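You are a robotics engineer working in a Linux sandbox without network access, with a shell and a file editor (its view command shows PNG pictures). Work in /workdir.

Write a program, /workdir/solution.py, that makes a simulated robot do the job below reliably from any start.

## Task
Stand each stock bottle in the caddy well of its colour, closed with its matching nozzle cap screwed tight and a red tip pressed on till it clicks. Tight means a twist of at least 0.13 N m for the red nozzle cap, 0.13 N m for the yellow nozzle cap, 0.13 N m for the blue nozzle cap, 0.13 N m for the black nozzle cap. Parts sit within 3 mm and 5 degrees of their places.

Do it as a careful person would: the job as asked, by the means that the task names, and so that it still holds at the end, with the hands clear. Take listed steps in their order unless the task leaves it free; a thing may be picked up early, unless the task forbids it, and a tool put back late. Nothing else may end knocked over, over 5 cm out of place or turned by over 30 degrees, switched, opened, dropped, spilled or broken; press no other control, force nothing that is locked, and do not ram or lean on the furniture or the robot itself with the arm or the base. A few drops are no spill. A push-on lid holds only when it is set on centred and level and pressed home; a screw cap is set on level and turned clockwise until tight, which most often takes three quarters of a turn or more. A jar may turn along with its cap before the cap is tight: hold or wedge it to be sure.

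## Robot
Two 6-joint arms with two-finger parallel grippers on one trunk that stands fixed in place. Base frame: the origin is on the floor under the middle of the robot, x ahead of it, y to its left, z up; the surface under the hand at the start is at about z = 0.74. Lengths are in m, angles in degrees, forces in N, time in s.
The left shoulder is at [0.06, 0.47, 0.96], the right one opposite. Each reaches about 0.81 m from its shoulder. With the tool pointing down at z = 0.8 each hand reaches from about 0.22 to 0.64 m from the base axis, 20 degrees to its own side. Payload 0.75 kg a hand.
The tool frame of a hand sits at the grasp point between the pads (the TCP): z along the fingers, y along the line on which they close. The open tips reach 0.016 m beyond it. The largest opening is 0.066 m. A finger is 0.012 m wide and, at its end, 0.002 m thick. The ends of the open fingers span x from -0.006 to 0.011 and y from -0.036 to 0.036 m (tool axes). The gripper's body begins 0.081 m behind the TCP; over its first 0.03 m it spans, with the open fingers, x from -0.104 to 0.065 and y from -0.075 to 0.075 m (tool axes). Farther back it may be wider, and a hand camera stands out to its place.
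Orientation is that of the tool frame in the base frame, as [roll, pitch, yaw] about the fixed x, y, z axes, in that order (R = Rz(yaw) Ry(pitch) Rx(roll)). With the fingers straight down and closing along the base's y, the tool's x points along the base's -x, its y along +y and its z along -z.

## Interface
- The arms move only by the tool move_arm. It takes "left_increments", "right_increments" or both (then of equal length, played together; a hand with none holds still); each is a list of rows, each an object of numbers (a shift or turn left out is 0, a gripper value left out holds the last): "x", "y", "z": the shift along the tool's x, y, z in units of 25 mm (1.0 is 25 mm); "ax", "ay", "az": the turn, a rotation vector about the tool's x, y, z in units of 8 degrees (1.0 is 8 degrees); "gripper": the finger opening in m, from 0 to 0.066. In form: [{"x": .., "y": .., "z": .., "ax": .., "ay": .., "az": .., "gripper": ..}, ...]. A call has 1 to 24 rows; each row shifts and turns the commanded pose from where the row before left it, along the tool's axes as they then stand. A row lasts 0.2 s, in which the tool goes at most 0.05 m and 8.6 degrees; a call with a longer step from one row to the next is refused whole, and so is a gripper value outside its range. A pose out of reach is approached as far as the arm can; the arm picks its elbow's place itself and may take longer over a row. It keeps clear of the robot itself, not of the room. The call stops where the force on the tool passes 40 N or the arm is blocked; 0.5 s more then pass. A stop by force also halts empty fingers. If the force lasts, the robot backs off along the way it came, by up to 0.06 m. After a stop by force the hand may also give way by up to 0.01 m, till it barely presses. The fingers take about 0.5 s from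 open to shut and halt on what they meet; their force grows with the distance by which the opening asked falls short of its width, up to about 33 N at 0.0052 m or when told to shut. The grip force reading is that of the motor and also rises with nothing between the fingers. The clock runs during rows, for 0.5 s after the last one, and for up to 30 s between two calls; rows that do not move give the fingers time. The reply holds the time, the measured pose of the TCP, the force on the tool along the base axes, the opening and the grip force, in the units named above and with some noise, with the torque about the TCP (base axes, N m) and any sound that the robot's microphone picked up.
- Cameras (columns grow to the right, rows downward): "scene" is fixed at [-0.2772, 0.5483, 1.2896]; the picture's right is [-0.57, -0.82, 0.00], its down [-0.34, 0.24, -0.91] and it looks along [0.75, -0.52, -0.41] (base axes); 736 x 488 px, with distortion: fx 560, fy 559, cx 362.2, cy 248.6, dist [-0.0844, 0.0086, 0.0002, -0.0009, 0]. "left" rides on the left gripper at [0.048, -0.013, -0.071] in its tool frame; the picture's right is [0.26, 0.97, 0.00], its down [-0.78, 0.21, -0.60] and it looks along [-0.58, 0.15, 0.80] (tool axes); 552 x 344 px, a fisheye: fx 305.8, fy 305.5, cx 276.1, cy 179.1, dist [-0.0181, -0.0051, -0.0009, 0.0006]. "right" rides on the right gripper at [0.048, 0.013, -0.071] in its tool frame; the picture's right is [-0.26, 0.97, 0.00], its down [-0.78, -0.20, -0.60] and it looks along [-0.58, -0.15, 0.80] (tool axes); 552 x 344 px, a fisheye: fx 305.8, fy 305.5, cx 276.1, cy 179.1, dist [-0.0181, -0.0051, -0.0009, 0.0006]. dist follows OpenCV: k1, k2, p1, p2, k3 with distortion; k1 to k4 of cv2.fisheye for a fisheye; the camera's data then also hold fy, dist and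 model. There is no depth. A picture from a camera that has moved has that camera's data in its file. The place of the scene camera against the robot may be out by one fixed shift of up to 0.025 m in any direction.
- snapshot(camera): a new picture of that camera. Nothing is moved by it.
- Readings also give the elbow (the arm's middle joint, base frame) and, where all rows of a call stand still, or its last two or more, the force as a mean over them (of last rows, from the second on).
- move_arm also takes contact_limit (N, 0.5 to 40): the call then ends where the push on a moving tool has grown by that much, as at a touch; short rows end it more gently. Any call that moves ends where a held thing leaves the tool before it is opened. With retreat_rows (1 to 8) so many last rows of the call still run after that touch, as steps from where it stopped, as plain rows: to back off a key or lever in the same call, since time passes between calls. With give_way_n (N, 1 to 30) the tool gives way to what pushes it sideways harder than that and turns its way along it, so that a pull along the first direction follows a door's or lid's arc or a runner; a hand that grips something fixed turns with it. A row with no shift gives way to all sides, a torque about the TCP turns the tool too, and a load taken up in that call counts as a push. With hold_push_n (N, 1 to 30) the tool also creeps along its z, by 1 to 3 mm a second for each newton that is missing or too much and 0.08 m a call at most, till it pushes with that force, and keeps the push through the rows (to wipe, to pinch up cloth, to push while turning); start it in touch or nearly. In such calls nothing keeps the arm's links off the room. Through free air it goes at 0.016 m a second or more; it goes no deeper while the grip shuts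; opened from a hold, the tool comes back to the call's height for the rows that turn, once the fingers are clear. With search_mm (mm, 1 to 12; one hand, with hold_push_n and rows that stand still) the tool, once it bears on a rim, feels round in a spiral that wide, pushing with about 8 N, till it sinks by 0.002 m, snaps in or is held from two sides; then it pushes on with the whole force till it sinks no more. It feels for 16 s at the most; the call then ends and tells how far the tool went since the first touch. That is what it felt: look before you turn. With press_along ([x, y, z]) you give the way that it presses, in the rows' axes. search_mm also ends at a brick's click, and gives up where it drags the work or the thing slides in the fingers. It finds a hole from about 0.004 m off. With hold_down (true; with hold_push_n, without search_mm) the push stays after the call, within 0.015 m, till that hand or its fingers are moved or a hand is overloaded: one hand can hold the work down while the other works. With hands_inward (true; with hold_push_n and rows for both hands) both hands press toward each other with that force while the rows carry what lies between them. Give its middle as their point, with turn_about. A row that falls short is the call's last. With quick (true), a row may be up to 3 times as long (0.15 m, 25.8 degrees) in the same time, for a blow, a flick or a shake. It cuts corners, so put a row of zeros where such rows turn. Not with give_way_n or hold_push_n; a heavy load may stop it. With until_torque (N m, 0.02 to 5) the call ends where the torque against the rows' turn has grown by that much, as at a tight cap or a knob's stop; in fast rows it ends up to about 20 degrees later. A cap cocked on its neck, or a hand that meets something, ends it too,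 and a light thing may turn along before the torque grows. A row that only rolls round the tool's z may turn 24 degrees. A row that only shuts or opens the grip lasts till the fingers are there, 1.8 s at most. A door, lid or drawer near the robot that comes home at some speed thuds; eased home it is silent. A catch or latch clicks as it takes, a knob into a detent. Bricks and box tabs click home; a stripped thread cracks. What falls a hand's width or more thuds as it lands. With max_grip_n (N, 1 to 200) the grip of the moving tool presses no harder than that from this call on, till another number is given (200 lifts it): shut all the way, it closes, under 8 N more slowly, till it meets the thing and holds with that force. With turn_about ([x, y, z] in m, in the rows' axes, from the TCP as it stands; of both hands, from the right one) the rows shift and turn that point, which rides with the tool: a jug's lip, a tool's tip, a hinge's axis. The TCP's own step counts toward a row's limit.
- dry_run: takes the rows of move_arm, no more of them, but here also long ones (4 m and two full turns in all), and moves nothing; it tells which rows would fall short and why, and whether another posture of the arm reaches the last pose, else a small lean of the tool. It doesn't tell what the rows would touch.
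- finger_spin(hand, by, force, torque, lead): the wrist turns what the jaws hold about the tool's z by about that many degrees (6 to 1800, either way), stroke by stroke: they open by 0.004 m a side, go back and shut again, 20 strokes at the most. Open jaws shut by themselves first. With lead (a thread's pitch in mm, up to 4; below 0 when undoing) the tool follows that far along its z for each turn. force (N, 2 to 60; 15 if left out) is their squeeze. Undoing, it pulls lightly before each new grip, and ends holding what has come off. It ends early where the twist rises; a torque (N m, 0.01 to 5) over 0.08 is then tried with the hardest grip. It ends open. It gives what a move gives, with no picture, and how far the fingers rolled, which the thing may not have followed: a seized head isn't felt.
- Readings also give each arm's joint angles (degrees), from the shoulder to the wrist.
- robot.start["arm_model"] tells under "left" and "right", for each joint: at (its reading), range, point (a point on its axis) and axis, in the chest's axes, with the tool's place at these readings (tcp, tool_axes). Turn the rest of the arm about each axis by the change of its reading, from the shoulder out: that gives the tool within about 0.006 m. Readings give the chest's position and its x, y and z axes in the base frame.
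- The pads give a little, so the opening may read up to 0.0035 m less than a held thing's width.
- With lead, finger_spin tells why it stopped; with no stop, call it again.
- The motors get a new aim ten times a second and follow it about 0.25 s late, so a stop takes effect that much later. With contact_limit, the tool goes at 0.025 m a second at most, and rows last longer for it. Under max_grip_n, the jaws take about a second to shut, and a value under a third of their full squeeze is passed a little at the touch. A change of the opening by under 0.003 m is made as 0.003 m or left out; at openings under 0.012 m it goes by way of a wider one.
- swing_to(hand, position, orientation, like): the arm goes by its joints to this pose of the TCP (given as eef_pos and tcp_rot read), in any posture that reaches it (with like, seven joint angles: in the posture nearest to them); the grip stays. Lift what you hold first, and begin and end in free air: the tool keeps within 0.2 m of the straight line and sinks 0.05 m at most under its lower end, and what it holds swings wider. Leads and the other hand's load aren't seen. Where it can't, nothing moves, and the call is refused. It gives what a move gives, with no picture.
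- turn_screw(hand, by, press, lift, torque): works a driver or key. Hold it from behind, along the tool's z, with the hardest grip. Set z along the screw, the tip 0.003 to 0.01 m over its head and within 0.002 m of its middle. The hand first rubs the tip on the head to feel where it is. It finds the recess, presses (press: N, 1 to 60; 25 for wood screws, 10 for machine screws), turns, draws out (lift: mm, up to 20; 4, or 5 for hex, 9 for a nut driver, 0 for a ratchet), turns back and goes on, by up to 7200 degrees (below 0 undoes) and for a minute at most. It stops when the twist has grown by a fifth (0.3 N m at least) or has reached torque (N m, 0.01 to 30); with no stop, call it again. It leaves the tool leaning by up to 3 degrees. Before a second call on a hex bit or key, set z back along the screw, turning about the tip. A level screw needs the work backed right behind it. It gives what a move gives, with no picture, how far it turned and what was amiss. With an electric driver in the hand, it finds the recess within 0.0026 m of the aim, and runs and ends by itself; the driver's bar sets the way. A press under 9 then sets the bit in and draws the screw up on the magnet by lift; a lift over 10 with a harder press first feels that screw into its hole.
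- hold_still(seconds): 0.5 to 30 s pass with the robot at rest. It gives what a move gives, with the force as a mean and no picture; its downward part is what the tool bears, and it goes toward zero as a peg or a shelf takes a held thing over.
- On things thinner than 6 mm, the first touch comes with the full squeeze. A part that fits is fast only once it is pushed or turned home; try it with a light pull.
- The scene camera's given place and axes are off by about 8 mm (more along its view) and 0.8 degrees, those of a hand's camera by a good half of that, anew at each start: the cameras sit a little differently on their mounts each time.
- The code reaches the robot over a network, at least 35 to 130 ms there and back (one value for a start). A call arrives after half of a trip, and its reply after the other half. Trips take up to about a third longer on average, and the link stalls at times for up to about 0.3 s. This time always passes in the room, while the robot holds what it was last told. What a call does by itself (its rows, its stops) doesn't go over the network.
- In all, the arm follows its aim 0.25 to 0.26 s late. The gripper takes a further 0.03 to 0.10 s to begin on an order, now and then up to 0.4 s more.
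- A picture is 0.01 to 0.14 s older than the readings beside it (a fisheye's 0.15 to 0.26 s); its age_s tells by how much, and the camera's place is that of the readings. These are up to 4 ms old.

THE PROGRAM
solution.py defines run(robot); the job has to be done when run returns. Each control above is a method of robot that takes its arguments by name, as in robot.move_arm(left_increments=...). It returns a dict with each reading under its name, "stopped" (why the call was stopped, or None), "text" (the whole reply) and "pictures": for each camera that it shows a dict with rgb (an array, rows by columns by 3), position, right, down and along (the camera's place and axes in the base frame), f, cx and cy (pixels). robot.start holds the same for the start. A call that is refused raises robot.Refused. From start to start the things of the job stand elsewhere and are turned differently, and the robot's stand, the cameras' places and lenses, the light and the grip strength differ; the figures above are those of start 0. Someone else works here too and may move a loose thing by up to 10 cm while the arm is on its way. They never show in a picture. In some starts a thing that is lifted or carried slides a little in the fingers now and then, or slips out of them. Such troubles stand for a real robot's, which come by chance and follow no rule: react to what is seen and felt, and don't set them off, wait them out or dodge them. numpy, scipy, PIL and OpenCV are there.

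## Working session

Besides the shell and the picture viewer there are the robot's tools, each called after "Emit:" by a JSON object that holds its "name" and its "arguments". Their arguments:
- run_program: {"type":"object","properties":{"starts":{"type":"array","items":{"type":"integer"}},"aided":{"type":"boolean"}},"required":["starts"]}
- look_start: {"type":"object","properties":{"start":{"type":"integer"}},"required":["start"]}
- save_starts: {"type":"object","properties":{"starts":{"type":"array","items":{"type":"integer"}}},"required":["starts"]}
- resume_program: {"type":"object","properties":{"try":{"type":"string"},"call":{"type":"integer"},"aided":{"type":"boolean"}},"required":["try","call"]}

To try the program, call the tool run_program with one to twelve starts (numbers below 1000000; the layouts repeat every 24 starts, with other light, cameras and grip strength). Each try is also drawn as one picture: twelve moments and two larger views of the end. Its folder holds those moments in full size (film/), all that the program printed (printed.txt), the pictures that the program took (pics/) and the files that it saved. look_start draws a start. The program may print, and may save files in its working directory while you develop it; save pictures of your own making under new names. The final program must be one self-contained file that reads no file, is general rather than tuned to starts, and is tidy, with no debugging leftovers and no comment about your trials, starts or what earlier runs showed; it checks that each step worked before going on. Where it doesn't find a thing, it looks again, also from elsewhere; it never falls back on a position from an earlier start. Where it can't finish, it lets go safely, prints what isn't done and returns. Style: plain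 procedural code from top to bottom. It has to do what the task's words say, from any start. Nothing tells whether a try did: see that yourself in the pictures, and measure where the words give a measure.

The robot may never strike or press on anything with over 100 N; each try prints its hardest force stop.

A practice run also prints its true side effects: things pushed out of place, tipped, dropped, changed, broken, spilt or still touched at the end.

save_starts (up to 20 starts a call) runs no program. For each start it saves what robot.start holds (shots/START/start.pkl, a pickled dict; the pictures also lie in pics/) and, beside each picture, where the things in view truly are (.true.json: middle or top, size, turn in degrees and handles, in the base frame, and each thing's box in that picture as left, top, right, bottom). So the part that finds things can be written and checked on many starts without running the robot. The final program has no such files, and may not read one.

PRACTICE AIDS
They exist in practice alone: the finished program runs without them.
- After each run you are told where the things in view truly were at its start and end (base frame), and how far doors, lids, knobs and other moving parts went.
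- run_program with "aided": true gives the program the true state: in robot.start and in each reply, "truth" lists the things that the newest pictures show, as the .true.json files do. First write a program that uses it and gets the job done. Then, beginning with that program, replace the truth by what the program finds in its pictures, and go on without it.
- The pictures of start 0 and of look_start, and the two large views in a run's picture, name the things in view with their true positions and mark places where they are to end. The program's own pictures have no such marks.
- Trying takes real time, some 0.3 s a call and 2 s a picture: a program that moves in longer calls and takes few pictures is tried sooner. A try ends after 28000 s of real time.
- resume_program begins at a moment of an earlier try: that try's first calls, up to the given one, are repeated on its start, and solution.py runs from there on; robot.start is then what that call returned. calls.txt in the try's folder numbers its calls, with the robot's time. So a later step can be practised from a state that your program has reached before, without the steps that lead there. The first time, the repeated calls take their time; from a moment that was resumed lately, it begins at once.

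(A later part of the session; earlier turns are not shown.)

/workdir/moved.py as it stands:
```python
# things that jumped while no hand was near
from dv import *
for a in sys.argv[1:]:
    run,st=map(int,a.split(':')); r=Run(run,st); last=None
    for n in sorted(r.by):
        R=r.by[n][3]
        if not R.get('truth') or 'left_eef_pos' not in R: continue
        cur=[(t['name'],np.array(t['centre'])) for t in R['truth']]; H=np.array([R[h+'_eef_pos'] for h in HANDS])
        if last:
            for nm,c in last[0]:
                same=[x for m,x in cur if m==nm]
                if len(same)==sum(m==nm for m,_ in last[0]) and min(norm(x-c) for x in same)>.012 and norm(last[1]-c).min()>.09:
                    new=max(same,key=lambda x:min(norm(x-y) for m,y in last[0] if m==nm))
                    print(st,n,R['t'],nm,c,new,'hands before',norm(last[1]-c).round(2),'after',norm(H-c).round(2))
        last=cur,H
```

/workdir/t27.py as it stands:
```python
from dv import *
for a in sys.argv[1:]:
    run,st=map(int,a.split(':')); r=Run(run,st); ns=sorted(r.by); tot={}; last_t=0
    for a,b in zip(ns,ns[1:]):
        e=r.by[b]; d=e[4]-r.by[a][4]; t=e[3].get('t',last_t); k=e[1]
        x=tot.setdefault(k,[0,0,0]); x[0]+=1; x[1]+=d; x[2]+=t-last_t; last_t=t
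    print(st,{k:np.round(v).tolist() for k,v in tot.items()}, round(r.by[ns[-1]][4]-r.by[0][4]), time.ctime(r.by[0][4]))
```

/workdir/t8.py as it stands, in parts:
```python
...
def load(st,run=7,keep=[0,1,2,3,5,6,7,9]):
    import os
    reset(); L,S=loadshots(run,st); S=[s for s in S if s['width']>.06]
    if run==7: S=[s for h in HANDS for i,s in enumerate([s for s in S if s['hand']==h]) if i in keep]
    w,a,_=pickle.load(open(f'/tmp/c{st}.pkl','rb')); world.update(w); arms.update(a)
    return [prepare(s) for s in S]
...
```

Emit:
{"name": "run_program", "arguments": {"starts": [106,113,121,115], "aided": true}}

```text
start 106: the program ran to its end; ended at 1796 s after 950 calls; force stops 0; side effects: none; picture: runs/018_start106/film.png
truly, at the start (base frame, m): bottle caddy middle [0.543, -0.015, 0.773], turned -90.0 degrees; red stock bottle middle [0.58, 0.302, 0.83], turned 13.0 degrees; yellow stock bottle middle [0.412, 0.293, 0.83], turned -131.0 degrees; blue stock bottle middle [0.555, 0.189, 0.83], turned -86.0 degrees; black stock bottle middle [0.423, 0.169, 0.83], turned -131.0 degrees; red nozzle cap middle [0.368, -0.306, 0.757], turned 133.0 degrees; red nozzle tip middle [0.384, -0.024, 0.746], turned 134.0 degrees; yellow nozzle cap middle [0.353, -0.219, 0.757], turned -30.0 degrees; red nozzle tip middle [0.468, 0.003, 0.755], turned -70.0 degrees; blue nozzle cap middle [0.455, -0.289, 0.766], turned -102.0 degrees; red nozzle tip middle [0.415, 0.006, 0.755], turned 43.0 degrees; black nozzle cap middle [0.579, -0.249, 0.766], turned -49.0 degrees; red nozzle tip middle [0.622, 0.115, 0.746], turned 30.0 degrees; grey work board middle [0.505, -0.015, 0.744], turned -90.0 degrees
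truly, at the end (base frame, m): bottle caddy middle [0.532, -0.019, 0.773], turned -86.0 degrees; red stock bottle middle [0.531, 0.094, 0.838], turned -26.0 degrees; yellow stock bottle middle [0.538, 0.02, 0.838], turned -40.0 degrees; blue stock bottle middle [0.542, -0.056, 0.838], turned -155.0 degrees; black stock bottle middle [0.548, -0.132, 0.838], turned 111.0 degrees; red nozzle cap middle [0.531, 0.094, 0.925], turned 68.0 degrees; red nozzle tip middle [0.538, 0.02, 0.938], turned -40.0 degrees; yellow nozzle cap middle [0.538, 0.02, 0.925], turned -3.0 degrees; red nozzle tip middle [0.548, -0.132, 0.938], turned -173.0 degrees; blue nozzle cap middle [0.542, -0.056, 0.925], turned -151.0 degrees; red nozzle tip middle [0.542, -0.056, 0.938], turned -177.0 degrees; black nozzle cap middle [0.548, -0.132, 0.925], turned 124.0 degrees; red nozzle tip middle [0.531, 0.094, 0.938], turned 131.0 degrees
Trouble: the caddy is not where it was.
END t=1796 4 of 4

start 113: the program ran to its end; ended at 1765 s after 933 calls; force stops 0; side effects: none; picture: runs/018_start113/film.png
truly, at the start (base frame, m): bottle caddy middle [0.493, -0.065, 0.773], turned -90.0 degrees; red stock bottle middle [0.511, 0.364, 0.765], turned -179.0 degrees; yellow stock bottle middle [0.37, 0.228, 0.83], turned -82.0 degrees; blue stock bottle middle [0.672, 0.135, 0.765], turned 89.0 degrees; black stock bottle middle [0.405, 0.139, 0.83], turned -80.0 degrees; red nozzle cap middle [0.544, -0.345, 0.766], turned 138.0 degrees; red nozzle tip middle [0.343, -0.025, 0.746], turned -140.0 degrees; yellow nozzle cap middle [0.454, -0.284, 0.766], turned -87.0 degrees; red nozzle tip middle [0.343, 0.089, 0.746], turned 156.0 degrees; blue nozzle cap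 middle [0.514, -0.285, 0.766], turned 0.0 degrees; red nozzle tip middle [0.34, -0.086, 0.746], turned -155.0 degrees; black nozzle cap middle [0.3, -0.289, 0.757], turned 82.0 degrees; red nozzle tip middle [0.377, -0.125, 0.755], turned 27.0 degrees; grey work board middle [0.455, -0.065, 0.744], turned -90.0 degrees
truly, at the end (base frame, m): bottle caddy middle [0.493, -0.065, 0.773], turned -90.0 degrees; red stock bottle middle [0.5, 0.048, 0.838], turned 107.0 degrees; yellow stock bottle middle [0.5, -0.029, 0.838], turned -95.0 degrees; blue stock bottle middle [0.502, -0.102, 0.838], turned 161.0 degrees; black stock bottle middle [0.501, -0.179, 0.838], turned -112.0 degrees; red nozzle cap middle [0.5, 0.048, 0.925], turned 143.0 degrees; red nozzle tip middle [0.502, -0.102, 0.938], turned 28.0 degrees; yellow nozzle cap middle [0.5, -0.029, 0.925], turned -170.0 degrees; red nozzle tip middle [0.5, 0.048, 0.938], turned -119.0 degrees; blue nozzle cap middle [0.502, -0.102, 0.925], turned -110.0 degrees; red nozzle tip middle [0.501, -0.179, 0.938], turned -140.0 degrees; black nozzle cap middle [0.501, -0.179, 0.925], turned 5.0 degrees; red nozzle tip middle [0.5, -0.029, 0.938], turned -151.0 degrees
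Trouble: the blue bottle does not stand on the floor of its well.
END t=1765 4 of 4

start 121: the program ran to its end; ended at 1647 s after 889 calls; force stops 0; side effects: none; picture: runs/018_start121/film.png
truly, at the start (base frame, m): bottle caddy middle [0.413, -0.133, 0.773], turned 2.0 degrees; red stock bottle middle [0.449, -0.001, 0.83], turned 33.0 degrees; yellow stock bottle middle [0.334, 0.25, 0.83], turned 12.0 degrees; blue stock bottle middle [0.483, 0.144, 0.83], turned 7.0 degrees; black stock bottle middle [0.308, 0.162, 0.83], turned 91.0 degrees; red nozzle cap middle [0.521, -0.342, 0.762], turned -96.0 degrees; red nozzle tip middle [0.308, -0.031, 0.755], turned -77.0 degrees; yellow nozzle cap middle [0.422, -0.319, 0.766], turned 8.0 degrees; red nozzle tip middle [0.284, 0.104, 0.746], turned -158.0 degrees; blue nozzle cap middle [0.286, -0.296, 0.761], turned 97.0 degrees; red nozzle tip middle [0.337, 0.024, 0.755], turned -32.0 degrees; black nozzle cap middle [0.499, -0.277, 0.766], turned -74.0 degrees; red nozzle tip middle [0.328, -0.219, 0.755], turned 34.0 degrees; grey work board middle [0.405, -0.065, 0.744], turned -90.0 degrees; stock leaflet middle [0.683, -0.03, 0.873], turned -89.0 degrees; blue tie-dyed t-shirt middle [0.622, -0.554, 0.772], its own corners (two of the hem, then the upper outer ends) [[0.701, -0.549, 0.741], [0.629, -0.559, 0.741], [0.572, -0.456, 0.741], [0.677, -0.631, 0.741]], the middle of its top edge [0.538, -0.532, 0.745], 20% lying open
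truly, at the end (base frame, m): bottle caddy middle [0.414, -0.133, 0.773], turned 2.0 degrees; red stock bottle middle [0.301, -0.129, 0.838], turned 30.0 degrees; yellow stock bottle middle [0.377, -0.128, 0.838], turned -60.0 degrees; blue stock bottle middle [0.451, -0.125, 0.838], turned -47.0 degrees; black stock bottle middle [0.525, -0.122, 0.838], turned 19.0 degrees; red nozzle cap middle [0.301, -0.129, 0.925], turned -114.0 degrees; red nozzle tip middle [0.377, -0.128, 0.938], turned -117.0 degrees; yellow nozzle cap middle [0.377, -0.128, 0.925], turned -94.0 degrees; red nozzle tip middle [0.451, -0.125, 0.938], turned 161.0 degrees; blue nozzle cap middle [0.451, -0.125, 0.925], turned 19.0 degrees; red nozzle tip middle [0.301, -0.129, 0.938], turned 129.0 degrees; black nozzle cap middle [0.525, -0.122, 0.925], turned 96.0 degrees; red nozzle tip middle [0.525, -0.122, 0.938], turned -156.0 degrees
Trouble: the fingers have missed the red tip.
END t=1647 4 of 4

start 115: the program ran to its end; ended at 1737 s after 902 calls; force stops 0; side effects: none; picture: runs/018_start115/film.png
truly, at the start (base frame, m): bottle caddy middle [0.543, -0.115, 0.773], turned -90.0 degrees; red stock bottle middle [0.712, 0.235, 0.766], turned -89.0 degrees; yellow stock bottle middle [0.437, 0.186, 0.83], turned -85.0 degrees; blue stock bottle middle [0.492, 0.095, 0.83], turned 71.0 degrees; black stock bottle middle [0.526, 0.318, 0.765], turned 0.0 degrees; red nozzle cap middle [0.476, -0.411, 0.766], turned -80.0 degrees; red nozzle tip middle [0.393, -0.148, 0.746], turned 160.0 degrees; yellow nozzle cap middle [0.358, -0.375, 0.757], turned -37.0 degrees; red nozzle tip middle [0.427, -0.146, 0.755], turned 9.0 degrees; blue nozzle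 cap middle [0.539, -0.405, 0.766], turned -50.0 degrees; red nozzle tip middle [0.432, -0.028, 0.755], turned -20.0 degrees; black nozzle cap middle [0.622, -0.355, 0.762], turned -131.0 degrees; red nozzle tip middle [0.428, 0.049, 0.755], turned 124.0 degrees; grey work board middle [0.505, -0.115, 0.744], turned -90.0 degrees
truly, at the end (base frame, m): bottle caddy middle [0.543, -0.115, 0.773], turned -90.0 degrees; red stock bottle middle [0.551, -0.003, 0.838], turned -87.0 degrees; yellow stock bottle middle [0.55, -0.079, 0.838], turned -118.0 degrees; blue stock bottle middle [0.552, -0.152, 0.838], turned 49.0 degrees; black stock bottle middle [0.552, -0.228, 0.838], turned -49.0 degrees; red nozzle cap middle [0.551, -0.003, 0.925], turned -122.0 degrees; red nozzle tip middle [0.552, -0.228, 0.938], turned -79.0 degrees; yellow nozzle cap middle [0.55, -0.079, 0.925], turned -125.0 degrees; red nozzle tip middle [0.55, -0.079, 0.938], turned -114.0 degrees; blue nozzle cap middle [0.552, -0.152, 0.925], turned -101.0 degrees; red nozzle tip middle [0.551, -0.003, 0.938], turned -140.0 degrees; black nozzle cap middle [0.552, -0.228, 0.925], turned 83.0 degrees; red nozzle tip middle [0.552, -0.152, 0.938], turned 167.0 degrees
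Trouble: the black cap is not where it was.
END t=1737 4 of 4
```

```bash
cd /workdir; for s in 106 113 121 115; do echo == $s; grep -n -E '!!|UNSETTLED|ABSENT' runs/018_start$s/trace.txt | cut -c1-200; done
```

```text
== 106
290:705 1358 ...  UNSETTLED [4.  3.6 2.7] F[10.   5.7 15. ] o19.4  
329:789 1490 ... !! the caddy is not where it was
== 113
12:84 182 ....  UNSETTLED [ 1.6 -0.7  2.7] F[ 1.5  0.5 12.1] o49.7  
342:819 1529 .. !! the blue bottle does not stand on the floor of its well
== 121
127:342 642 ... !! the fingers have missed the red tip
== 115
232:430 849 .... !! the black cap is not where it was
```

View /workdir/runs/018_start106/film.png

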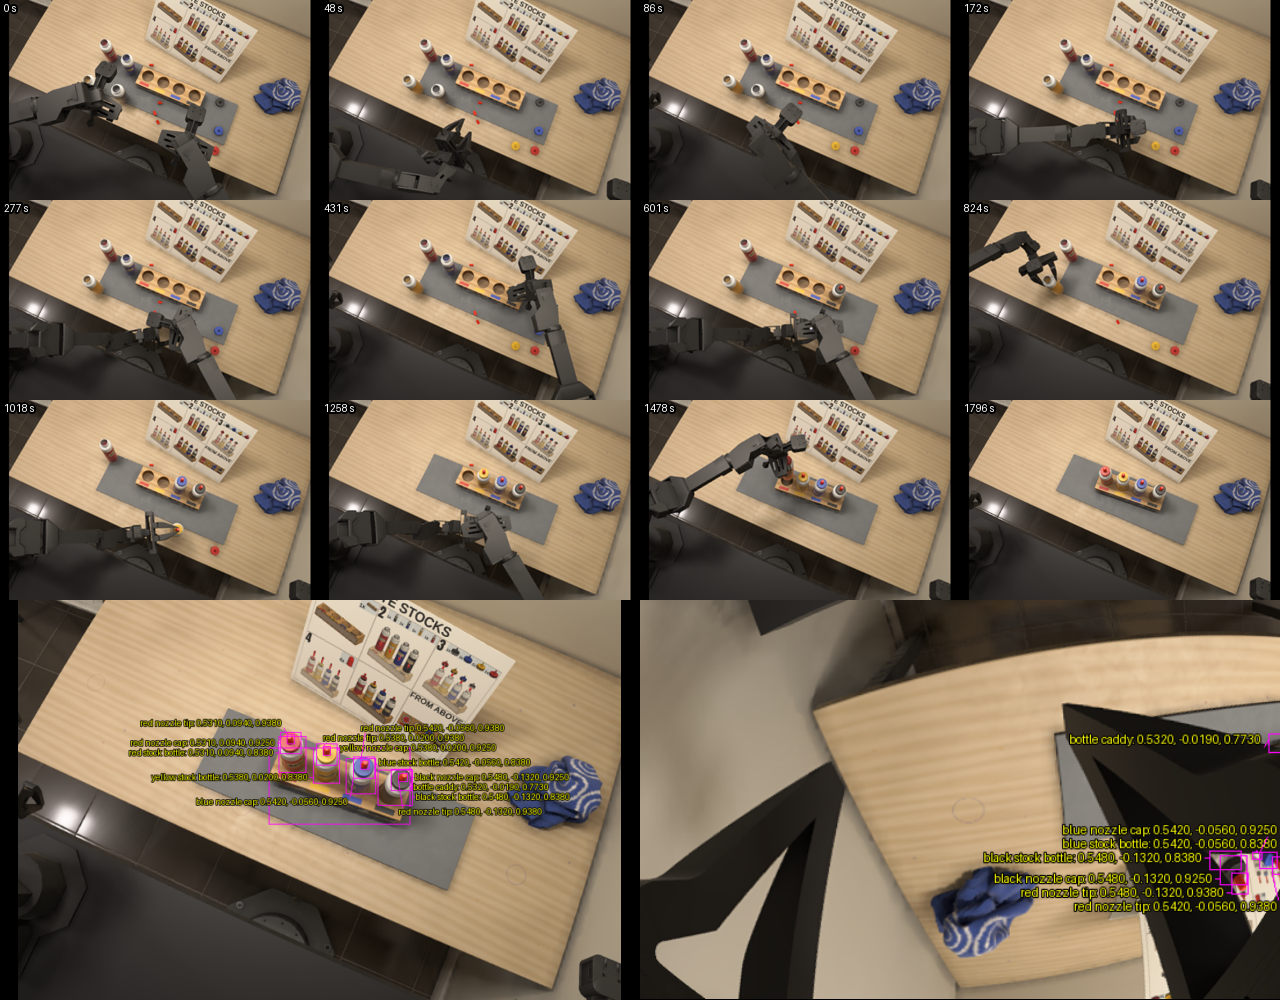

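```bash
cd /workdir; for s in 106 113 121 115; do ./py t27.py 018:$s 2>&1 | tail -8; done; sed -n 275,345p runs/018_start106/trace.txt | cut -c1-190
```

```text
106 {'move_arm': [706.0, 3857.0, 1659.0], 'hold_still': [128.0, 290.0, 138.0], 'snapshot': [116.0, 254.0, 0.0]} 4401 Thu Dec 24 18:45:57 2026
113 {'move_arm': [691.0, 3852.0, 1622.0], 'hold_still': [127.0, 306.0, 142.0], 'snapshot': [115.0, 261.0, 0.0]} 4419 Thu Dec 24 18:45:56 2026
121 {'move_arm': [649.0, 3640.0, 1517.0], 'hold_still': [126.0, 282.0, 131.0], 'snapshot': [114.0, 247.0, 0.0]} 4169 Thu Dec 24 18:45:57 2026
115 {'move_arm': [656.0, 3601.0, 1592.0], 'hold_still': [129.0, 294.0, 144.0], 'snapshot': [117.0, 262.0, 0.0]} 4157 Thu Dec 24 18:45:57 2026
661 1266 ...  bear (2.5, 5) e [0.5 0.1 0.5] 0.4 F[1.6 2.2 8.6] o37.6  
662 1269 ...  spin 110 turned 109 T 0.09 e [-0.1 -0.2  0.4] F[ 1.4  1.5 10.3] o37.6  
663 1272 ...  spin 110 turned 219 T 0.06 e [-1.5  1.6  0.2] F[-1.2 -0.3  6. ] o37.6  
664 1276 ...  spin 96 turned 314 T 0.08 e [-0.9  1.9  0.2] F[1.5 1.1 6.2] o37.6  
674 1295 ...  bear (2.5, 5) e [-0.3  1.   0.7] 0.1 F[ 2.2  3.8 12.2] o37.4  
675 1298 ...  spin 110 turned 424 T 0.08 e [-0.6  1.6  0.5] F[ 2.4  3.3 10.9] o37.4  
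676 1300 ...  spin 110 turned 466 T -0.25 e [-0.8  1.8  0.4] F[1.1 0.8 1.2] o37.4 stopped in row 6 (right hand)
677 1301 ...  spin 4 turned 468 T 0.7 e [-1.4  1.4  0.6] F[-0.7  1.   8.1] o37.4  
680 1304 ...  twist 0.62
680 1304 ... let_go right
683 1308 .. let_go left
685 1312 . press_tip_on red bottle0
685 1312 .. lay_handier red tip11
685 1312 .. grasp red tip11
691 1343 ...  fit red tip [691] d [-0.4 -0.4 -0. ] 1.5 m0.93 a0.87 c0.92
705 1358 ...  UNSETTLED [4.  3.6 2.7] F[10.   5.7 15. ] o19.4  
706 1359 ...  shut left [12. -49. 13.0 18] cost 36.5 e [2.1 2.3 2.1] F[ 4.7  6.  15.7] o11.0   32.8
707 1361 .. aim left red bottle0
713 1377 ...  grip red tip [713] (array([1.6, 1. , 1.1]), np.float64(2.1))
713 1377 ... side_shots left
718 1386 ...  fit red cap [713, 717] d [-0. -0. -0.] 0.0 m0.96 a0.91 c0.86
718 1386 ...  line_up held [0.3 1.3 1.8] base [ 0.6  1.  -0.3] side [1.4 1.1 0.7] True [276, 276, 275, 276, 276, 276, 276, 276, 276, 276, 276, 276, 275, 276, 276, 276, 275, 277]
722 1392 ..  near e [0.8 0.1 0.3] 0.3 F[ 4.  -4.5 -0.4] o11.0  
723 1394 ..  bear () e [ 0.4 -0.7  3.7] 0.4 F[-0.1 -0.5  1.6] o11.0  
724 1395 ..  bear (3, 6, 6) e [-0.2  0.1  2. ] 2.5 F[ 1.8 -2.3 14.7] o11.0  snap
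725 1396 .. let_go left
728 1402 . stand_in_well red bottle0
728 1402 .. grasp red bottle0
732 1409 ...  fit red bottle [732] d [-0.2 -0.5  0.1] 0.1 m0.94 a0.77 c0.56
736 1414 ...  shut left [130. -20. 6.0 65] cost 0.4 e [ 0.5 -1.6  0.5] F[-2.1  4.1  1.7] o49.5   32.9
737 1417 .. aim left red bottle0
741 1424 ...  grip red bottle [741] (array([-0. , -0.4, -0.3]), np.float64(0.7))
741 1424 ... side_shots left
746 1436 ...  caddy [741, 745] [-0.3 -3.   0.2] 0.42
746 1436 ...  caddy [745] [ 0.1 -0.1 -0. ] 0.27
746 1436 ...  grip red bottle [741, 745] (array([-0.2, -0.4, -1.4]), np.float64(0.7))
748 1438 ..  near e [-0.3 -0.5 -0.4] 0.2 F[-0.1 -0.1 -1.4] o49.5  
749 1440 ..  bear () e [ 2.1 -1.5 40.2] 1.4 F[ 1.7 -1.2 11.5] o49.5  
754 1445 ..  near e [ 0.7 -0.   0.3] 0.2 F[ 8.7 -5.5 -2.2] o49.5  
755 1447 ..  bear () e [ 2.1  0.1 40.2] 1.5 F[ 2.7 -1.6 10.2] o49.5  
759 1450 ..  near e [ 0.3 -0.5 -0.7] 0.3 F[ 7.3 -4.8 -2. ] o49.5  
760 1452 ..  bear () e [ 3.6 -2.7 40.2] 1.4 F[ 1.9 -0.3  8.9] o49.5  
766 1458 ..  near e [-0.3 -0.2  0.7] 0.2 F[ 1.8 -2.2 -4.7] o49.5  
767 1460 ..  bear () e [ 3.1 -2.  40.1] 1.4 F[ 0.8 -1.4  8.8] o49.5  
769 1461 ..  near e [-0.1  0.3 -0.1] 0.2 F[ 0.7  0.7 -0.7] o49.5  
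770 1463 ..  bear () e [ 2.  -2.4 40.1] 1.1 F[ 2.8 -1.4 10.6] o49.5  
773 1466 ..  near e [-0.7  0.3  0.3] 0.2 F[ 8.  -6.1 -3. ] o49.5  
774 1468 ..  bear () e [ 3.1 -1.8 40.5] 1.4 F[0.3 0.9 8.4] o49.5  
779 1472 ..  near e [ 0.5 -0.3 -0.8] 0.1 F[ 8.4 -5.6 -2.3] o49.5  
780 1474 ..  bear () e [ 2.6 -2.8 40.2] 1.6 F[ 0.9 -0.5  7.4] o49.5  
781 1475 .. aim left red bottle0
784 1477 ...  grip red bottle [784] (array([1.6, 0.3, 0.3]), np.float64(2.0))
784 1477 ... side_shots left
789 1490 ...  caddy [784, 788] [-0.  -1.4  0.1] 0.39
789 1490 ... !! the caddy is not where it was
789 1490 . free_hands
789 1490 .. lay_aside left
789 1490 ... set_down left
792 1496 ....  grip red bottle [792] (array([ 0.1,  0.1, -0.1]), np.float64(0.2))
799 1503 ....  near e [ 0.5  0.1 -0.2] 0.1 F[-0.4  1.9 -0.5] o49.5  
800 1505 ....  bear (1, 2.5, 2.5) e [-0.1  0.2  0.6] 0.2 F[ 1.2 -0.8  4.3] o49.5  
800 1505 .... let_go left
805 1516 . survey
861 1627 .  caddy [809, 813, 816, 819, 822, 825, 828, 831, 837, 841, 844, 847, 850, 853, 856, 859] [-9.2  0.2 -0.2] 0.98
861 1627 .  fit yellow bottle [844, 816, 859, 831, 850, 822, 809, 837] d [0.6 0.6 0.2] 0.1 m0.93 a0.63 c0.25
861 1627 .  fit red tip [844, 816, 831, 850, 822, 809, 819, 837] d [ 1.1  1.1 -0.5] 0.1 m0.97 a0.87 c0.79
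861 1627 .  fit blue bottle [844, 816, 831, 859, 850, 856, 837, 847] d [-0.8  0.1  0.1] 0.3 m0.93 a0.60 c0.35
861 1627 .  fit red tip [844, 859, 850, 847, 837, 841, 853, 809] d [-1.  -0.9 -0.4] 0.1 m0.97 a0.87 c0.87
861 1627 .  fit black bottle [844, 816, 831, 859, 856, 847, 841, 850] d [ 0.1 -1.  -0.5] 0.5 m0.96 a0.80 c0.55
861 1627 .  fit red tip [844, 856, 847, 859, 841, 850, 853, 837] d [-0.4 -1.9 -0.1] 0.1 m0.97 a0.88 c0.80
861 1627 . take_stock
```

```bash
cd /workdir; cat > t35.py <<'E'
import pickle,glob,time,sys
for d in sorted(glob.glob('runs/%s_*'%sys.argv[1])):
    f=open(d+'/log.pkl','rb'); ts=[]
    try:
        while 1: ts.append(pickle.load(f)[-1])
    except Exception: pass
    print(d,time.ctime(ts[0]),time.ctime(ts[-1]))
E
./py t35.py 015; ./py moved.py 018:106 | tail -30; cat lg.py | head -30
```

```text
runs/015_start73 Thu Dec 24 14:55:52 2026 Thu Dec 24 14:58:57 2026
runs/015_start84 Thu Dec 24 14:55:53 2026 Thu Dec 24 14:58:56 2026
runs/015_start85 Thu Dec 24 14:57:22 2026 Thu Dec 24 15:00:10 2026
runs/015_start86 Thu Dec 24 14:57:21 2026 Thu Dec 24 15:00:08 2026
runs/015_start87 Thu Dec 24 14:56:35 2026 Thu Dec 24 14:59:32 2026
runs/015_start89 Thu Dec 24 14:56:37 2026 Thu Dec 24 14:59:36 2026
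runs/015_start90 Thu Dec 24 14:56:37 2026 Thu Dec 24 14:59:36 2026
runs/015_start91 Thu Dec 24 14:57:19 2026 Thu Dec 24 15:00:06 2026
runs/015_start92 Thu Dec 24 14:55:53 2026 Thu Dec 24 14:58:57 2026
runs/015_start93 Thu Dec 24 14:57:16 2026 Thu Dec 24 15:00:06 2026
runs/015_start94 Thu Dec 24 14:55:53 2026 Thu Dec 24 14:58:55 2026
runs/015_start95 Thu Dec 24 14:56:37 2026 Thu Dec 24 14:59:32 2026
# lg.py RUN START FROM TO PATTERN : calls with truth of things matching
from dv import *
r=Run(int(sys.argv[1]),int(sys.argv[2])); pat=sys.argv[5:] 
for n in range(int(sys.argv[3]),int(sys.argv[4])+1):
    if n not in r.by: break
    e=r.by[n]; R=e[3]
    if 'left_eef_pos' in R:
        k=[k for k in e[2] if 'incr' in k]; h=k[0].split('_')[0] if k else None
        T=[(np.round(np.array(t['centre'])*1000).astype(int).tolist(),t.get('tilt','')) for t in R.get('truth') or [] if any(p in t['name'] for p in pat)]
        print(n,e[1][:4],*( [h[0],len(e[2][k[0]]),np.round(np.array(R[h+'_eef_pos'])*1000,1),R[h+'_contact_force'],R[h+'_opening']] if h else []),R['t'],R.get('heard',''),(R['stopped'] or '')[:40],*T)
```

```bash
cd /workdir; ./py lg.py 018 106 685 716 caddy | cut -c1-170; ./py lg.py 018 106 740 790 caddy | grep '(\[' | cut -c1-170
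```

```text
685 move l 8 [346.5 -14.8 834.5] [1.9, -3.0, -3.7] 0.0649 1311.7   ([544, -15, 773], 0)
686 move r 16 [ 237.7 -411.7 1083.9] [2.9, 1.4, 2.0] 0.0543 1332.2   ([544, -15, 773], 0)
687 move l 1 [346.3 -13.8 837.2] [0.5, -1.9, -2.9] 0.0185 1333.2   ([544, -15, 773], 0)
688 move l 24 [610.2 191.3 842. ] [-5.0, 2.0, 1.3] 0.0185 1339.2   ([544, -15, 773], 0)
689 move l 11 [620.2 162.8 788.6] [-4.7, 0.8, 1.8] 0.0185 1341.9   ([544, -15, 773], 0)
690 hold 1343.0   ([544, -15, 773], 0)
692 move l 6 [623.1 138.9 761.7] [-7.1, 3.9, 2.3] 0.0185 1344.9   ([544, -15, 773], 0)
693 move l 2 [622.6 137.3 760.6] [8.2, -1.9, -4.2] 0.0185 1345.9   ([544, -15, 773], 0)
694 move l 2 [624.6 135.4 766.6] [5.3, -1.9, -3.3] 0.0185 1346.9   ([544, -15, 773], 0)
695 move l 2 [621.1 136.9 761.9] [0.3, 0.1, 2.0] 0.0185 1347.8   ([544, -15, 773], 0)
696 move l 2 [622.7 137.7 763.1] [-7.9, 2.9, 2.6] 0.0185 1348.8   ([544, -15, 773], 0)
697 move l 2 [627.7 136.  759.7] [-8.8, 5.7, 6.2] 0.0183 1349.8   ([544, -15, 773], 0)
698 move l 2 [628.9 134.9 759.7] [-2.6, 4.2, 5.9] 0.0183 1350.8   ([544, -15, 773], 0)
699 move l 2 [628.6 134.8 759.7] [3.7, 2.9, 7.0] 0.0187 1351.7   ([544, -15, 773], 0)
700 move l 2 [628.6 134.7 759.6] [0.8, 3.9, 9.4] 0.0187 1352.7   ([544, -15, 773], 0)
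701 move l 2 [628.7 134.7 759.5] [-0.6, 6.0, 12.1] 0.0185 1353.7   ([544, -15, 773], 0)
702 move l 2 [628.6 134.6 759.6] [5.7, 6.1, 11.5] 0.0187 1354.7   ([544, -15, 773], 0)
703 move l 2 [628.5 134.6 759.6] [4.3, 6.0, 13.6] 0.0189 1355.6   ([544, -15, 773], 0)
704 move l 2 [628.4 134.6 759.6] [3.5, 6.7, 14.2] 0.0191 1356.6   ([544, -15, 773], 0)
705 move l 2 [628.3 134.5 759.6] [10.0, 5.7, 15.0] 0.0194 1357.6   ([544, -15, 773], 0)
706 move l 1 [627.1 133.7 759. ] [4.7, 6.0, 15.7] 0.011 1358.6   ([544, -15, 773], 0)
707 move l 8 [606.6 126.  769.1] [8.9, 2.9, -5.3] 0.011 1360.7   ([537, -17, 773], 0)
708 move l 24 [ 515.   29. 1017.] [9.1, -5.4, 1.5] 0.011 1366.2   ([532, -19, 773], 0)
709 move l 24 [ 379.2  -50.6 1075.6] [5.7, -6.9, 0.9] 0.011 1371.6   ([532, -19, 773], 0)
710 move l 13 [340.2 -67.4 973.6] [1.0, -0.3, 1.9] 0.011 1374.8   ([532, -19, 773], 0)
711 move l 2 [365.  -51.5 961.9] [0.8, -1.2, 1.4] 0.011 1375.8   ([532, -19, 773], 0)
712 hold 1376.9   ([532, -19, 773], 0)
714 move r 1 [ 235.7 -412.9 1081.9] [1.1, 1.0, -0.1] 0.066 1378.3   ([532, -19, 773], 0)
715 move r 14 [302.7 -96.3 995.2] [-2.8, -3.6, -0.7] 0.066 1381.8   ([532, -19, 773], 0)
716 hold 1382.9   ([532, -19, 773], 0)
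740 hold 1424.2   ([532, -19, 773], 0)
742 move r 1 [ 235.7 -412.3 1082. ] [0.1, 0.1, -0.7] 0.066 1425.3   ([532, -19, 773], 0)
743 move r 22 [462.1  10.  882.4] [0.4, -0.2, 2.3] 0.066 1430.3   ([532, -19, 773], 0)
744 hold 1431.4   ([532, -19, 773], 0)
746 move r 21 [ 237.4 -412.6 1081. ] [2.3, 2.4, 2.5] 0.066 1436.3   ([532, -19, 773], 0)
747 move l 2 [551.9  90.5 944.4] [0.4, -0.3, 0.2] 0.0495 1437.3   ([532, -19, 773], 0)
748 move l 1 [551.5  91.  937.6] [-0.1, -0.1, -1.4] 0.0495 1438.1   ([532, -19, 773], 0)
749 move l 7 [554.1  90.3 934.2] [1.7, -1.2, 11.5] 0.0495 1440.1   ([532, -19, 773], 0)
750 move l 1 [551.8  92.  939.7] [-6.7, 3.8, -2.4] 0.0495 1440.9   ([532, -19, 773], 0)
751 move l 1 [552.8  92.  940.9] [-7.4, 4.6, -3.8] 0.0495 1441.7   ([532, -19, 773], 0)
752 move l 2 [553.7  91.5 937. ] [-7.9, 4.8, -2.3] 0.0495 1442.6   ([532, -19, 773], 0)
753 move l 2 [554.6  90.9 934.9] [8.2, -6.7, -1.1] 0.0495 1443.6   ([532, -19, 773], 0)
754 move l 2 [554.1  91.5 938.3] [8.7, -5.5, -2.2] 0.0495 1444.6   ([532, -19, 773], 0)
755 move l 7 [555.6  91.9 934.2] [2.7, -1.6, 10.2] 0.0495 1446.6   ([532, -19, 773], 0)
756 move l 1 [551.2  95.5 941.9] [0.8, -1.0, -4.7] 0.0495 1447.5   ([532, -19, 773], 0)
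757 move l 1 [553.5  92.8 942.3] [-6.0, 5.3, -3.6] 0.0495 1448.3   ([532, -19, 773], 0)
758 move l 2 [552.5  93.1 936.4] [-7.1, 4.1, -3.8] 0.0495 1449.2   ([532, -19, 773], 0)
759 move l 2 [552.9  92.3 937.3] [7.3, -4.8, -2.0] 0.0495 1450.2   ([532, -19, 773], 0)
760 move l 7 [556.4  90.4 934.2] [1.9, -0.3, 8.9] 0.0495 1452.2   ([532, -19, 773], 0)
761 move l 1 [551.6  93.2 940.1] [4.5, -2.2, -3.9] 0.0495 1453.0   ([532, -19, 773], 0)
762 move l 1 [551.6  93.4 938.6] [8.9, -6.4, -2.1] 0.0495 1453.8   ([532, -19, 773], 0)
763 move l 2 [550.7  92.2 941.8] [-7.6, 5.6, -3.5] 0.0495 1454.7   ([532, -19, 773], 0)
764 move l 2 [550.6  91.1 937.2] [0.5, 0.1, -1.9] 0.0495 1455.7   ([532, -19, 773], 0)
765 move l 2 [551.4  93.4 934.9] [8.9, -5.8, -1.7] 0.0495 1456.7   ([532, -19, 773], 0)
766 move l 2 [550.8  92.6 938.7] [1.8, -2.2, -4.7] 0.0495 1457.7   ([532, -19, 773], 0)
767 move l 7 [554.4  91.1 934.2] [0.8, -1.4, 8.8] 0.0495 1459.6   ([532, -19, 773], 0)
768 move l 1 [552.   93.1 945.8] [-0.3, 1.0, -3.7] 0.0495 1460.4   ([532, -19, 773], 0)
769 move l 2 [550.3  91.8 937.9] [0.7, 0.7, -0.7] 0.0495 1461.4   ([532, -19, 773], 0)
770 move l 7 [552.5  89.3 934.1] [2.8, -1.4, 10.6] 0.0495 1463.4   ([532, -19, 773], 0)
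771 move l 1 [550.4  89.5 941.1] [-7.5, 5.9, -3.6] 0.0495 1464.1   ([532, -19, 773], 0)
772 move l 1 [552.2  89.2 936.9] [9.0, -5.7, -2.3] 0.0495 1464.9   ([532, -19, 773], 0)
773 move l 2 [550.4  90.5 938.3] [8.0, -6.1, -3.0] 0.0495 1465.9   ([532, -19, 773], 0)
774 move l 7 [554.4  88.7 934.5] [0.3, 0.9, 8.4] 0.0495 1467.9   ([532, -19, 773], 0)
775 move l 1 [551.6  90.1 944.6] [-7.6, 4.7, -4.1] 0.0495 1468.7   ([532, -19, 773], 0)
776 move l 1 [552.2  90.5 936.8] [-2.1, 2.4, -2.2] 0.0495 1469.4   ([532, -19, 773], 0)
777 move l 2 [553.   90.7 936.2] [5.6, -5.1, -1.9] 0.0495 1470.4   ([532, -19, 773], 0)
778 move l 2 [552.1  91.1 936.3] [0.9, -0.9, -4.4] 0.0495 1471.4   ([532, -19, 773], 0)
779 move l 2 [553.1  89.9 937.2] [8.4, -5.6, -2.3] 0.0495 1472.4   ([532, -19, 773], 0)
780 move l 7 [555.4  87.7 934.2] [0.9, -0.5, 7.4] 0.0495 1474.3   ([532, -19, 773], 0)
781 move l 2 [551.1  91.5 959.2] [0.3, 0.1, -4.6] 0.0495 1475.3   ([532, -19, 773], 0)
782 move l 2 [553.2  92.7 954. ] [-7.0, 4.6, -3.7] 0.0495 1476.3   ([532, -19, 773], 0)
783 hold 1477.4   ([532, -19, 773], 0)
785 move r 1 [ 234.9 -413.4 1080.5] [-0.3, 0.3, 0.2] 0.066 1478.4   ([532, -19, 773], 0)
786 move r 22 [466.7   5.9 878.9] [0.4, 0.9, 2.0] 0.066 1483.7   ([532, -19, 773], 0)
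787 hold 1484.7   ([532, -19, 773], 0)
789 move r 22 [ 234.7 -411.3 1085.1] [2.0, 1.2, 1.4] 0.066 1489.9   ([532, -19, 773], 0)
790 move l 22 [356.7 -68.  906.8] [1.1, -1.0, -0.3] 0.0495 1495.4   ([532, -19, 773], 0)
```

```bash
cd /workdir; cat src/f_plan.py
```

```text
# ---------------------------------------------------------------- keeping clear

# The parts as cylinders: from, to, radius.
CYLINDERS = {"bottle": ((0, 0.143, 0.0254), (0.143, 0.162, 0.016)), "cap": ((0, 0.015, 0.019), (0.015, 0.034, 0.0038)), "tip": ((0, 0.02, 0.0065),)}
# Heights and radii of balls that cover a carried part.
LOAD_BALLS = {"bottle": [(z, 0.028) for z in (0.014, 0.04, 0.07, 0.1, 0.128)] + [(0.152, 0.019)], "cap": [(0.01, 0.021), (0.029, 0.006)], "tip": [(0.01, 0.012)]}
OVER_BOTTLES = 0.95
BACK_OFF = 0.045
LIFT = 0.045
PARKING = {"left": (0.24, 0.42, 1.08), "right": (0.24, -0.42, 1.08)}


def stack_heights(thing, height=0.0):
    return [(thing["kind"], height)] + [entry for rider, rise in thing["riders"] for entry in stack_heights(rider, height + rise)]


def box_gap(centres, pose, low, high):
    local = (centres - pose[0]) @ pose[1]
    beyond = np.maximum(low - local, local - high)
    return norm(np.maximum(beyond, 0)) + np.minimum(beyond.max(-1), 0)


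def part_gap(centres, kind, p, axis):
    height = np.einsum("...i,...i", centres - p, axis)
    off = np.sqrt(np.maximum(np.einsum("...i,...i", centres - p, centres - p) - height ** 2, 0))
    beyond = [(np.maximum(low - height, height - high), off - radius) for low, high, radius in CYLINDERS[kind]]
    return np.min([np.hypot(np.maximum(a, 0), np.maximum(b, 0)) + np.minimum(np.maximum(a, b), 0) for a, b in beyond], 0)


def gaps(centres, radii, left_out=(), arm=None, floor=True):
    """The room between sets of balls and each obstacle; the first is the zone where the leaflet may stand."""
    board = world.get("board", (np.array([0.4, 0, BOARD_Z]), np.eye(3)))
    easel = board[0] + [0.125, 0.025, -0.009], about(1, 20 * DEG)
    found = [box_gap(centres, easel, [0, -0.29, -0.1], [0.2, 0.29, 0.29]),
             box_gap(centres, (np.zeros(3), np.eye(3)), [-1, -0.62, 0], [0.18, 0.62, 0.835])]
    if floor:
        found.append(centres[..., 2] - TABLE_Z)
    if floor and "board" in world:
        found.append(box_gap(centres, board, [*-BOARD_HALF, -0.1], [*BOARD_HALF, 0.001]))
    if "board" in world:
        found.append(box_gap(centres, world["caddy"], [*-CADDY_HALF, -0.1], [*CADDY_HALF, 0]))
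    if sum(thing["kind"] == "bottle" for thing in things) + len(job.get("gone", ())) < len(COLOURS):
        found.append(box_gap(centres, (np.zeros(3), np.eye(3)), [0.25, -1, 0], [1, 1, OVER_BOTTLES]))
    found += [part_gap(centres, thing["kind"], thing["p"], thing["axis"]) for thing in other_things(*left_out)]
    if arm:
        theirs, sizes = arm_balls(arm, joints(arm), arms[arm]["width"])
        squares = np.sum(centres ** 2, -1)[..., None] - 2 * centres @ theirs.T + np.sum(theirs ** 2, -1)
        found.append((np.sqrt(np.abs(squares)) - sizes).min(-1) - 0.004)
    return np.stack([(gap - radii).min(-1) for gap in found], -1)


def arm_gaps(hand, q, width, left_out=(), both=True, loaded=False):
    centres, radii = arm_balls(hand, q, width)
    radii = 1.15 * radii + 0.001
    if loaded:
        p, R = forward(arms[hand]["base"], q)
        heights, sizes = np.array([(rise + z, size) for kind, rise in stack_heights(arms[hand]["held"]) for z, size in LOAD_BALLS[kind]]).T
        load = arms[hand]["grip"][0] + heights[:, None] * arms[hand]["grip"][1]
        centres, radii = np.concatenate([centres, p[..., None, :] + load @ np.swapaxes(R, -1, -2)], -2), np.r_[radii, sizes]
    return gaps(centres, radii, left_out, other_hand(hand) if both else None)


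def posture_cost(q):
    """Grows near the ends of the joints' ranges and the stretched wrist; infinite beyond them."""
    spare = np.minimum(q - JOINT_LOW, JOINT_HIGH - q)
    cost = np.exp(-np.abs(spare) / (8 * DEG)).sum(-1) + 3 * np.exp(-np.abs(q[..., 4]) / (10 * DEG)) + 0.3 * q[..., 3] ** 2
    return np.where((spare > 0).all(-1) & (np.abs(q[..., 4]) > 6 * DEG), cost, np.inf)


def crowding_cost(room):
    """Grows as the room shrinks; a graze, which the balls' own margin mostly covers, is a last resort."""
    least = room[..., 1:].min(-1)
    cost = np.exp(-np.maximum(room[..., 1:], 0) / 0.006).sum(-1) + np.maximum(0.02 - room[..., 0], 0) * 40
    return np.where(least > -0.003, cost + (least < 0) * (10 - 5000 * least), np.inf)


def raised(hand, q, height):
    """The joint path straight up by that height, or as far as the arm gets."""
    p, R = forward(arms[hand]["base"], q)
    path = straight_path(hand, q, p + height * EZ, R, int(height / 0.01) + 1)
    return np.vstack([q, path[np.cumprod(((path > JOINT_LOW) & (path < JOINT_HIGH)).all(1)) > 0]])


def keeps_clear(hand, way, marks, margin):
    """The way as a dense joint path if it keeps the margin, less near ends that have less room; else None."""
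    arm = arms[hand]
    left_out = family(arm["held"]) if arm["held"] else ()
    for spacing in (0.12, 0.02):
        dense = np.linspace(0, marks[-1], int(marks[-1] / spacing) + 4)
        path = np.stack([np.interp(dense, marks, way[:, j]) for j in range(6)], 1)
        room = arm_gaps(hand, path, arm["width"], left_out, loaded=bool(left_out))
        ends = room[[0, -1]] - 0.2 * np.abs(room[[0, -1]]) - 0.001
        away = np.maximum(np.stack([dense, dense[::-1]]) - 0.05, 0)[..., None] * 0.1
        if (room <= np.minimum(margin, (ends[:, None] + away).min(0))).any():
            return None
    return path


def find_way(hand, start, goal):
    """A joint path to goal that keeps clear of everything: direct, over raised ends or by way of chance postures."""
    chance, heights = np.random.default_rng(0), (0, 0.06, 0.12, 0.2)
    lifts = [(raised(hand, start, up), raised(hand, goal, down)[::-1]) for up in heights for down in heights]
    for margin, tries in ((0.02, 0), (0.02, 120), (0.008, 400)):
        ways = [np.vstack(pair) for pair in lifts]
        for out, back in (lifts[k] for k in chance.integers(len(lifts), size=tries)):
            via = (out[-1] + back[0]) / 2 + chance.normal([0, -0.2, 0, 0, 0, 0], [0.25, 0.25, 0.25, 0.3, 0.4, 0.6])
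            ways.append(np.vstack([out, np.clip(via, JOINT_LOW, JOINT_HIGH), back]))
        marks = [np.r_[0, np.cumsum(np.abs(np.diff(way, axis=0)) @ [0.5, 0.5, 0.35, 0.15, 0.2, 0.06] + 1e-9)] for way in ways]
        for way, mark in sorted(zip(ways, marks), key=lambda entry: entry[1][-1]):
            path = keeps_clear(hand, way, mark, margin)
            if path is not None:
                return path
    return None


def parking(hand):
    return inverse(arms[hand]["base"], np.array(PARKING[hand]), tool_axes(0, 0, 0))


def travel(hand, goal):
    """Moves to the joint angles goal; where there is no way from here, by way of a place high up."""
    base = arms[hand]["base"]
    for _ in range(4):
        path = find_way(hand, joints(hand), goal)
        for via in (inverse(base, np.array(PARKING[hand]) * [1.6, 0.5, 1], tool_axes(0, 0, 0)), parking(hand)):
            if path is None:
                legs = find_way(hand, joints(hand), via), find_way(hand, via, goal)
                path = None if any(leg is None for leg in legs) else np.vstack(legs)
        require(path is not None, f"the {hand} arm finds no free way")
        stopped = follow(hand, paced(hand, path, 0.7 if arms[hand]["held"] else 1.0))["stopped"]
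        if stopped:
            wait(1)
        require(not stopped, f"the {hand} arm was stopped: {stopped}")
        if norm(tool_pose(hand)[0] - forward(base, goal)[0]) < 0.015 and abs(joints(hand)[3] - goal[3]) < 30 * DEG:
            return
    raise RuntimeError(f"the {hand} arm does not get where it is sent")


def park(hand):
    if not arms[hand]["held"] and np.abs(joints(hand) - parking(hand)).max() > 3 * DEG:
        travel(hand, parking(hand))


# ---------------------------------------------------------------- choosing grasps and views

def grasps(kind):
    """Rows of: height on the part, angle of its axis to the hand's, skew of the fingers, depth between them, opening, cost."""
    if kind == "bottle":
        return np.array([(height, angle, 0, depth, width, abs(abs(angle) - 40) / 100 + (width < 0.06) * 1.5)
                         for height in (0.07, 0.09, 0.11, 0.13) for depth, width in ((0.006, 0.065), (0.011, 0.057))
                         for angle in (0, 20, -20, 40, -40, 55, -55, 70, -70, 85, -85, 105, -105, 125, -125)])
    if kind == "cap":
        return np.array([(0.008, angle, 0, depth, width, abs(angle) / 15 + (width < 0.05) + 300 * (depth - 0.01))
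                         for depth in (0.01, 0.0125) for width in (0.054, 0.045)
                         for angle in (0, 10, -10, 20, -20, 40, -40, 65, -65, 90, -90, 110, -110)])
    return np.array([(0.011, angle, 0, depth, width,
                      abs(abs(angle) - 62) / 25 + (angle > 0) * 0.7 + 2 * (abs(angle) > 90) + (width < 0.02) + 600 * (depth - 0.012))
                     for depth in (0.012, 0.013, 0.014, 0.015) for width in (0.022, 0.018)
                     for angle in (0, 25, -25, 50, -50, 58, -58, 66, -66, 75, -75, 85, -85, 100, -100, 115, -115, 130, -130)])


def tight_grasps():
    """Further grasps for a tip that is hemmed in: off its middle and askew."""
    return np.array([(height, side * angle, skew, depth, 0.019, 10 + abs(skew) / 6 + 600 * (depth - 0.012))
                     for height in (0.007, 0.011, 0.0155) for skew in (0, -12, 12) for depth in (0.013, 0.0145)
                     for side in (1, -1) for angle in range(42, 139, 6)])


def grip_of(rows):
    """A part's lower end and axis in the tool's frame, for rows of grasps."""
    axis = about(2, rows[:, 2] * DEG) @ about(1, -rows[:, 1] * DEG) @ -EZ
    return np.array([0.0034, 0.0003, 0]) + rows[:, 3:4] * EZ - rows[:, 0:1] * axis, axis


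def poses_round(p, axis, grip, count):
    """The tool poses all round an axis that bring the grip's point and axis to p and axis."""
    frame = about(2, np.arctan2(axis[1], axis[0])) @ about(1, np.arccos(np.clip(axis[2], -1, 1)))
    R = frame @ about(2, np.arange(count) * 2 * np.pi / count) @ (np.diag([1, -1, -1]) @ turn_onto(grip[1], -EZ))
    return p - R @ grip[0], R


def rate(hand, p, R, width, shut, left_out, rise):
    """The cost of tool poses at a part, with the fingers open and shut, on the way up by rise and on the way back along the fingers."""
    base, both = arms[hand]["base"], arms[other_hand(hand)]["held"] is not None
    q = inverse(base, p, R)
    up, back = inverse(base, p + rise, R, q), inverse(base, p - BACK_OFF * R[..., 2], R, q)
    cost = np.mean([posture_cost(stage) for stage in (q, up, back)], 0) + 0.1 * np.abs(np.nan_to_num(q[..., 5]))
    for stage, widths, share in ((q, width, 0.7), (q, shut, 0.4), (up, shut, 0.5), (back, width, 0.5)):
        for opening in np.unique(widths):
            left = np.isfinite(cost) & (widths == opening)
            if left.any():
                cost[left] += share * crowding_cost(arm_gaps(hand, stage[left], opening, left_out, both))
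    return cost


def rate_grips(hand, thing, grips, widths, p, axis, rise, left_out, count=36):
    """For each grip the cost and the tool pose of the best way to have the part at p and axis."""
    at, R = map(np.array, zip(*[poses_round(p, axis, grip, count) for grip in grips]))
    cost = rate(hand, at, R, np.reshape(widths, (-1, 1)), 2 * RADIUS[thing["kind"]], left_out, rise)
    cost += np.abs(R[..., 2, 1]) * (8 if thing["kind"] == "tip" else 1.5)
    best = np.arange(len(cost)), cost.argmin(1)
    return cost[best], at[best], R[best]


def rolling_aside(thing):
    """The lying bottles that lie so close to a lying bottle that a finger has to part them."""
    lying = [other for other in things if other["kind"] == thing["kind"] == "bottle" and max(other["axis"][2], thing["axis"][2]) < 0.2]
    return [other for other in lying if part_gap(middle(thing), "bottle", other["p"], other["axis"]) < RADIUS["bottle"] + 0.012]


def plan_grasp(thing, hands, goal=None, rows=None, count=36):
    """The cheapest hand and grasp to take a part and bring it to a goal (place, axis, way in); its cost is infinite if there is none."""
    rows = grasps(thing["kind"]) if rows is None else rows
    body, (p, axis) = hand_balls(OPEN)[:-2 * len(FINGER_BALLS)], grip_of(rows)
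    room = np.min([part_gap(body[:, None, :3], kind, p + rise * axis, axis) - body[:, 3:] for kind, rise in stack_heights(thing)], (0, 1))
    rows = rows[room > 0.006]
    own_cost = rows[:, 5] + min(thing["troubles"], 3) * np.random.default_rng(thing["troubles"]).uniform(-0.5, 0.5, len(rows))
    if thing["kind"] == "bottle":
        upright = thing["axis"][2] > 0.9 and (goal is None or goal[1][2] > 0.9)
        own_cost += 8 * (0.13 - rows[:, 0]) if upright else 40 * np.abs(rows[:, 0] - 0.075)
    plans, hemmed_in = [], True
    for hand in hands:
        cost, at, R = rate_grips(hand, thing, zip(*grip_of(rows)), rows[:, 4], thing["p"], thing["axis"], LIFT * EZ,
                                 family(thing) + rolling_aside(thing), count)
        cost, usable = cost + own_cost, np.isfinite(cost)
        hemmed_in &= not usable.any()
        if goal is not None and usable.any():
            cost[usable] += rate_grips(hand, thing, zip(*grip_of(rows[usable])), rows[usable, 4], *goal, family(thing))[0]
        best = cost.argmin()
        plans.append(dict(cost=cost[best], hand=hand, depth=rows[best, 3], opening=rows[best, 4], p=at[best], R=R[best]))
    if hemmed_in and thing["kind"] == "tip" and count == 36:
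        return plan_grasp(thing, hands, goal, tight_grasps(), 108)
    return min(plans, key=lambda plan: plan["cost"])


def plan_view(hand, point, left_out, distances, wanted):
    """Joint angles from which the hand's camera has a free view of a point, from near one of the wanted directions."""
    side = 1 if hand == "left" else -1
    grip = np.array([0.049, -0.013 * side, -0.071]), unit([0.39, -0.1 * side, -0.914])
    ways = np.vstack([np.cos(rise) * ring_directions(18) + np.sin(rise) * EZ for rise in np.array([20, 35, 50, 70]) * DEG])
    sight = gaps(point + ways[:, None] * np.linspace(0.05, max(distances), 12)[:, None], 0.008, left_out, other_hand(hand), False)[:, 1:]
    best, free = (np.inf, None), ways[sight.min(1) > 0]
    for rank, distance in enumerate(distances if len(free) else ()):
        q = inverse(arms[hand]["base"], *map(np.array, zip(*[poses_round(point + distance * way, way, grip, 12) for way in free])))
        cost = posture_cost(q) + 0.2 * np.abs(q - joints(hand)).sum(-1) + 0.5 * rank
        cost += 4 * norm(free[:, None] - unit(wanted)).min(1)[:, None]
        q, cost = q[np.isfinite(cost)], cost[np.isfinite(cost)]
        if len(q):
            cost += crowding_cost(arm_gaps(hand, q, OPEN) - 0.017)
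            cost += 2 * (arm_gaps(hand, 0.85 * q + 0.15 * joints(hand), OPEN).min(-1) < 0.02)
            best = min(best, (cost.min(), q[cost.argmin()]), key=lambda entry: entry[0])
    return best[1]
```

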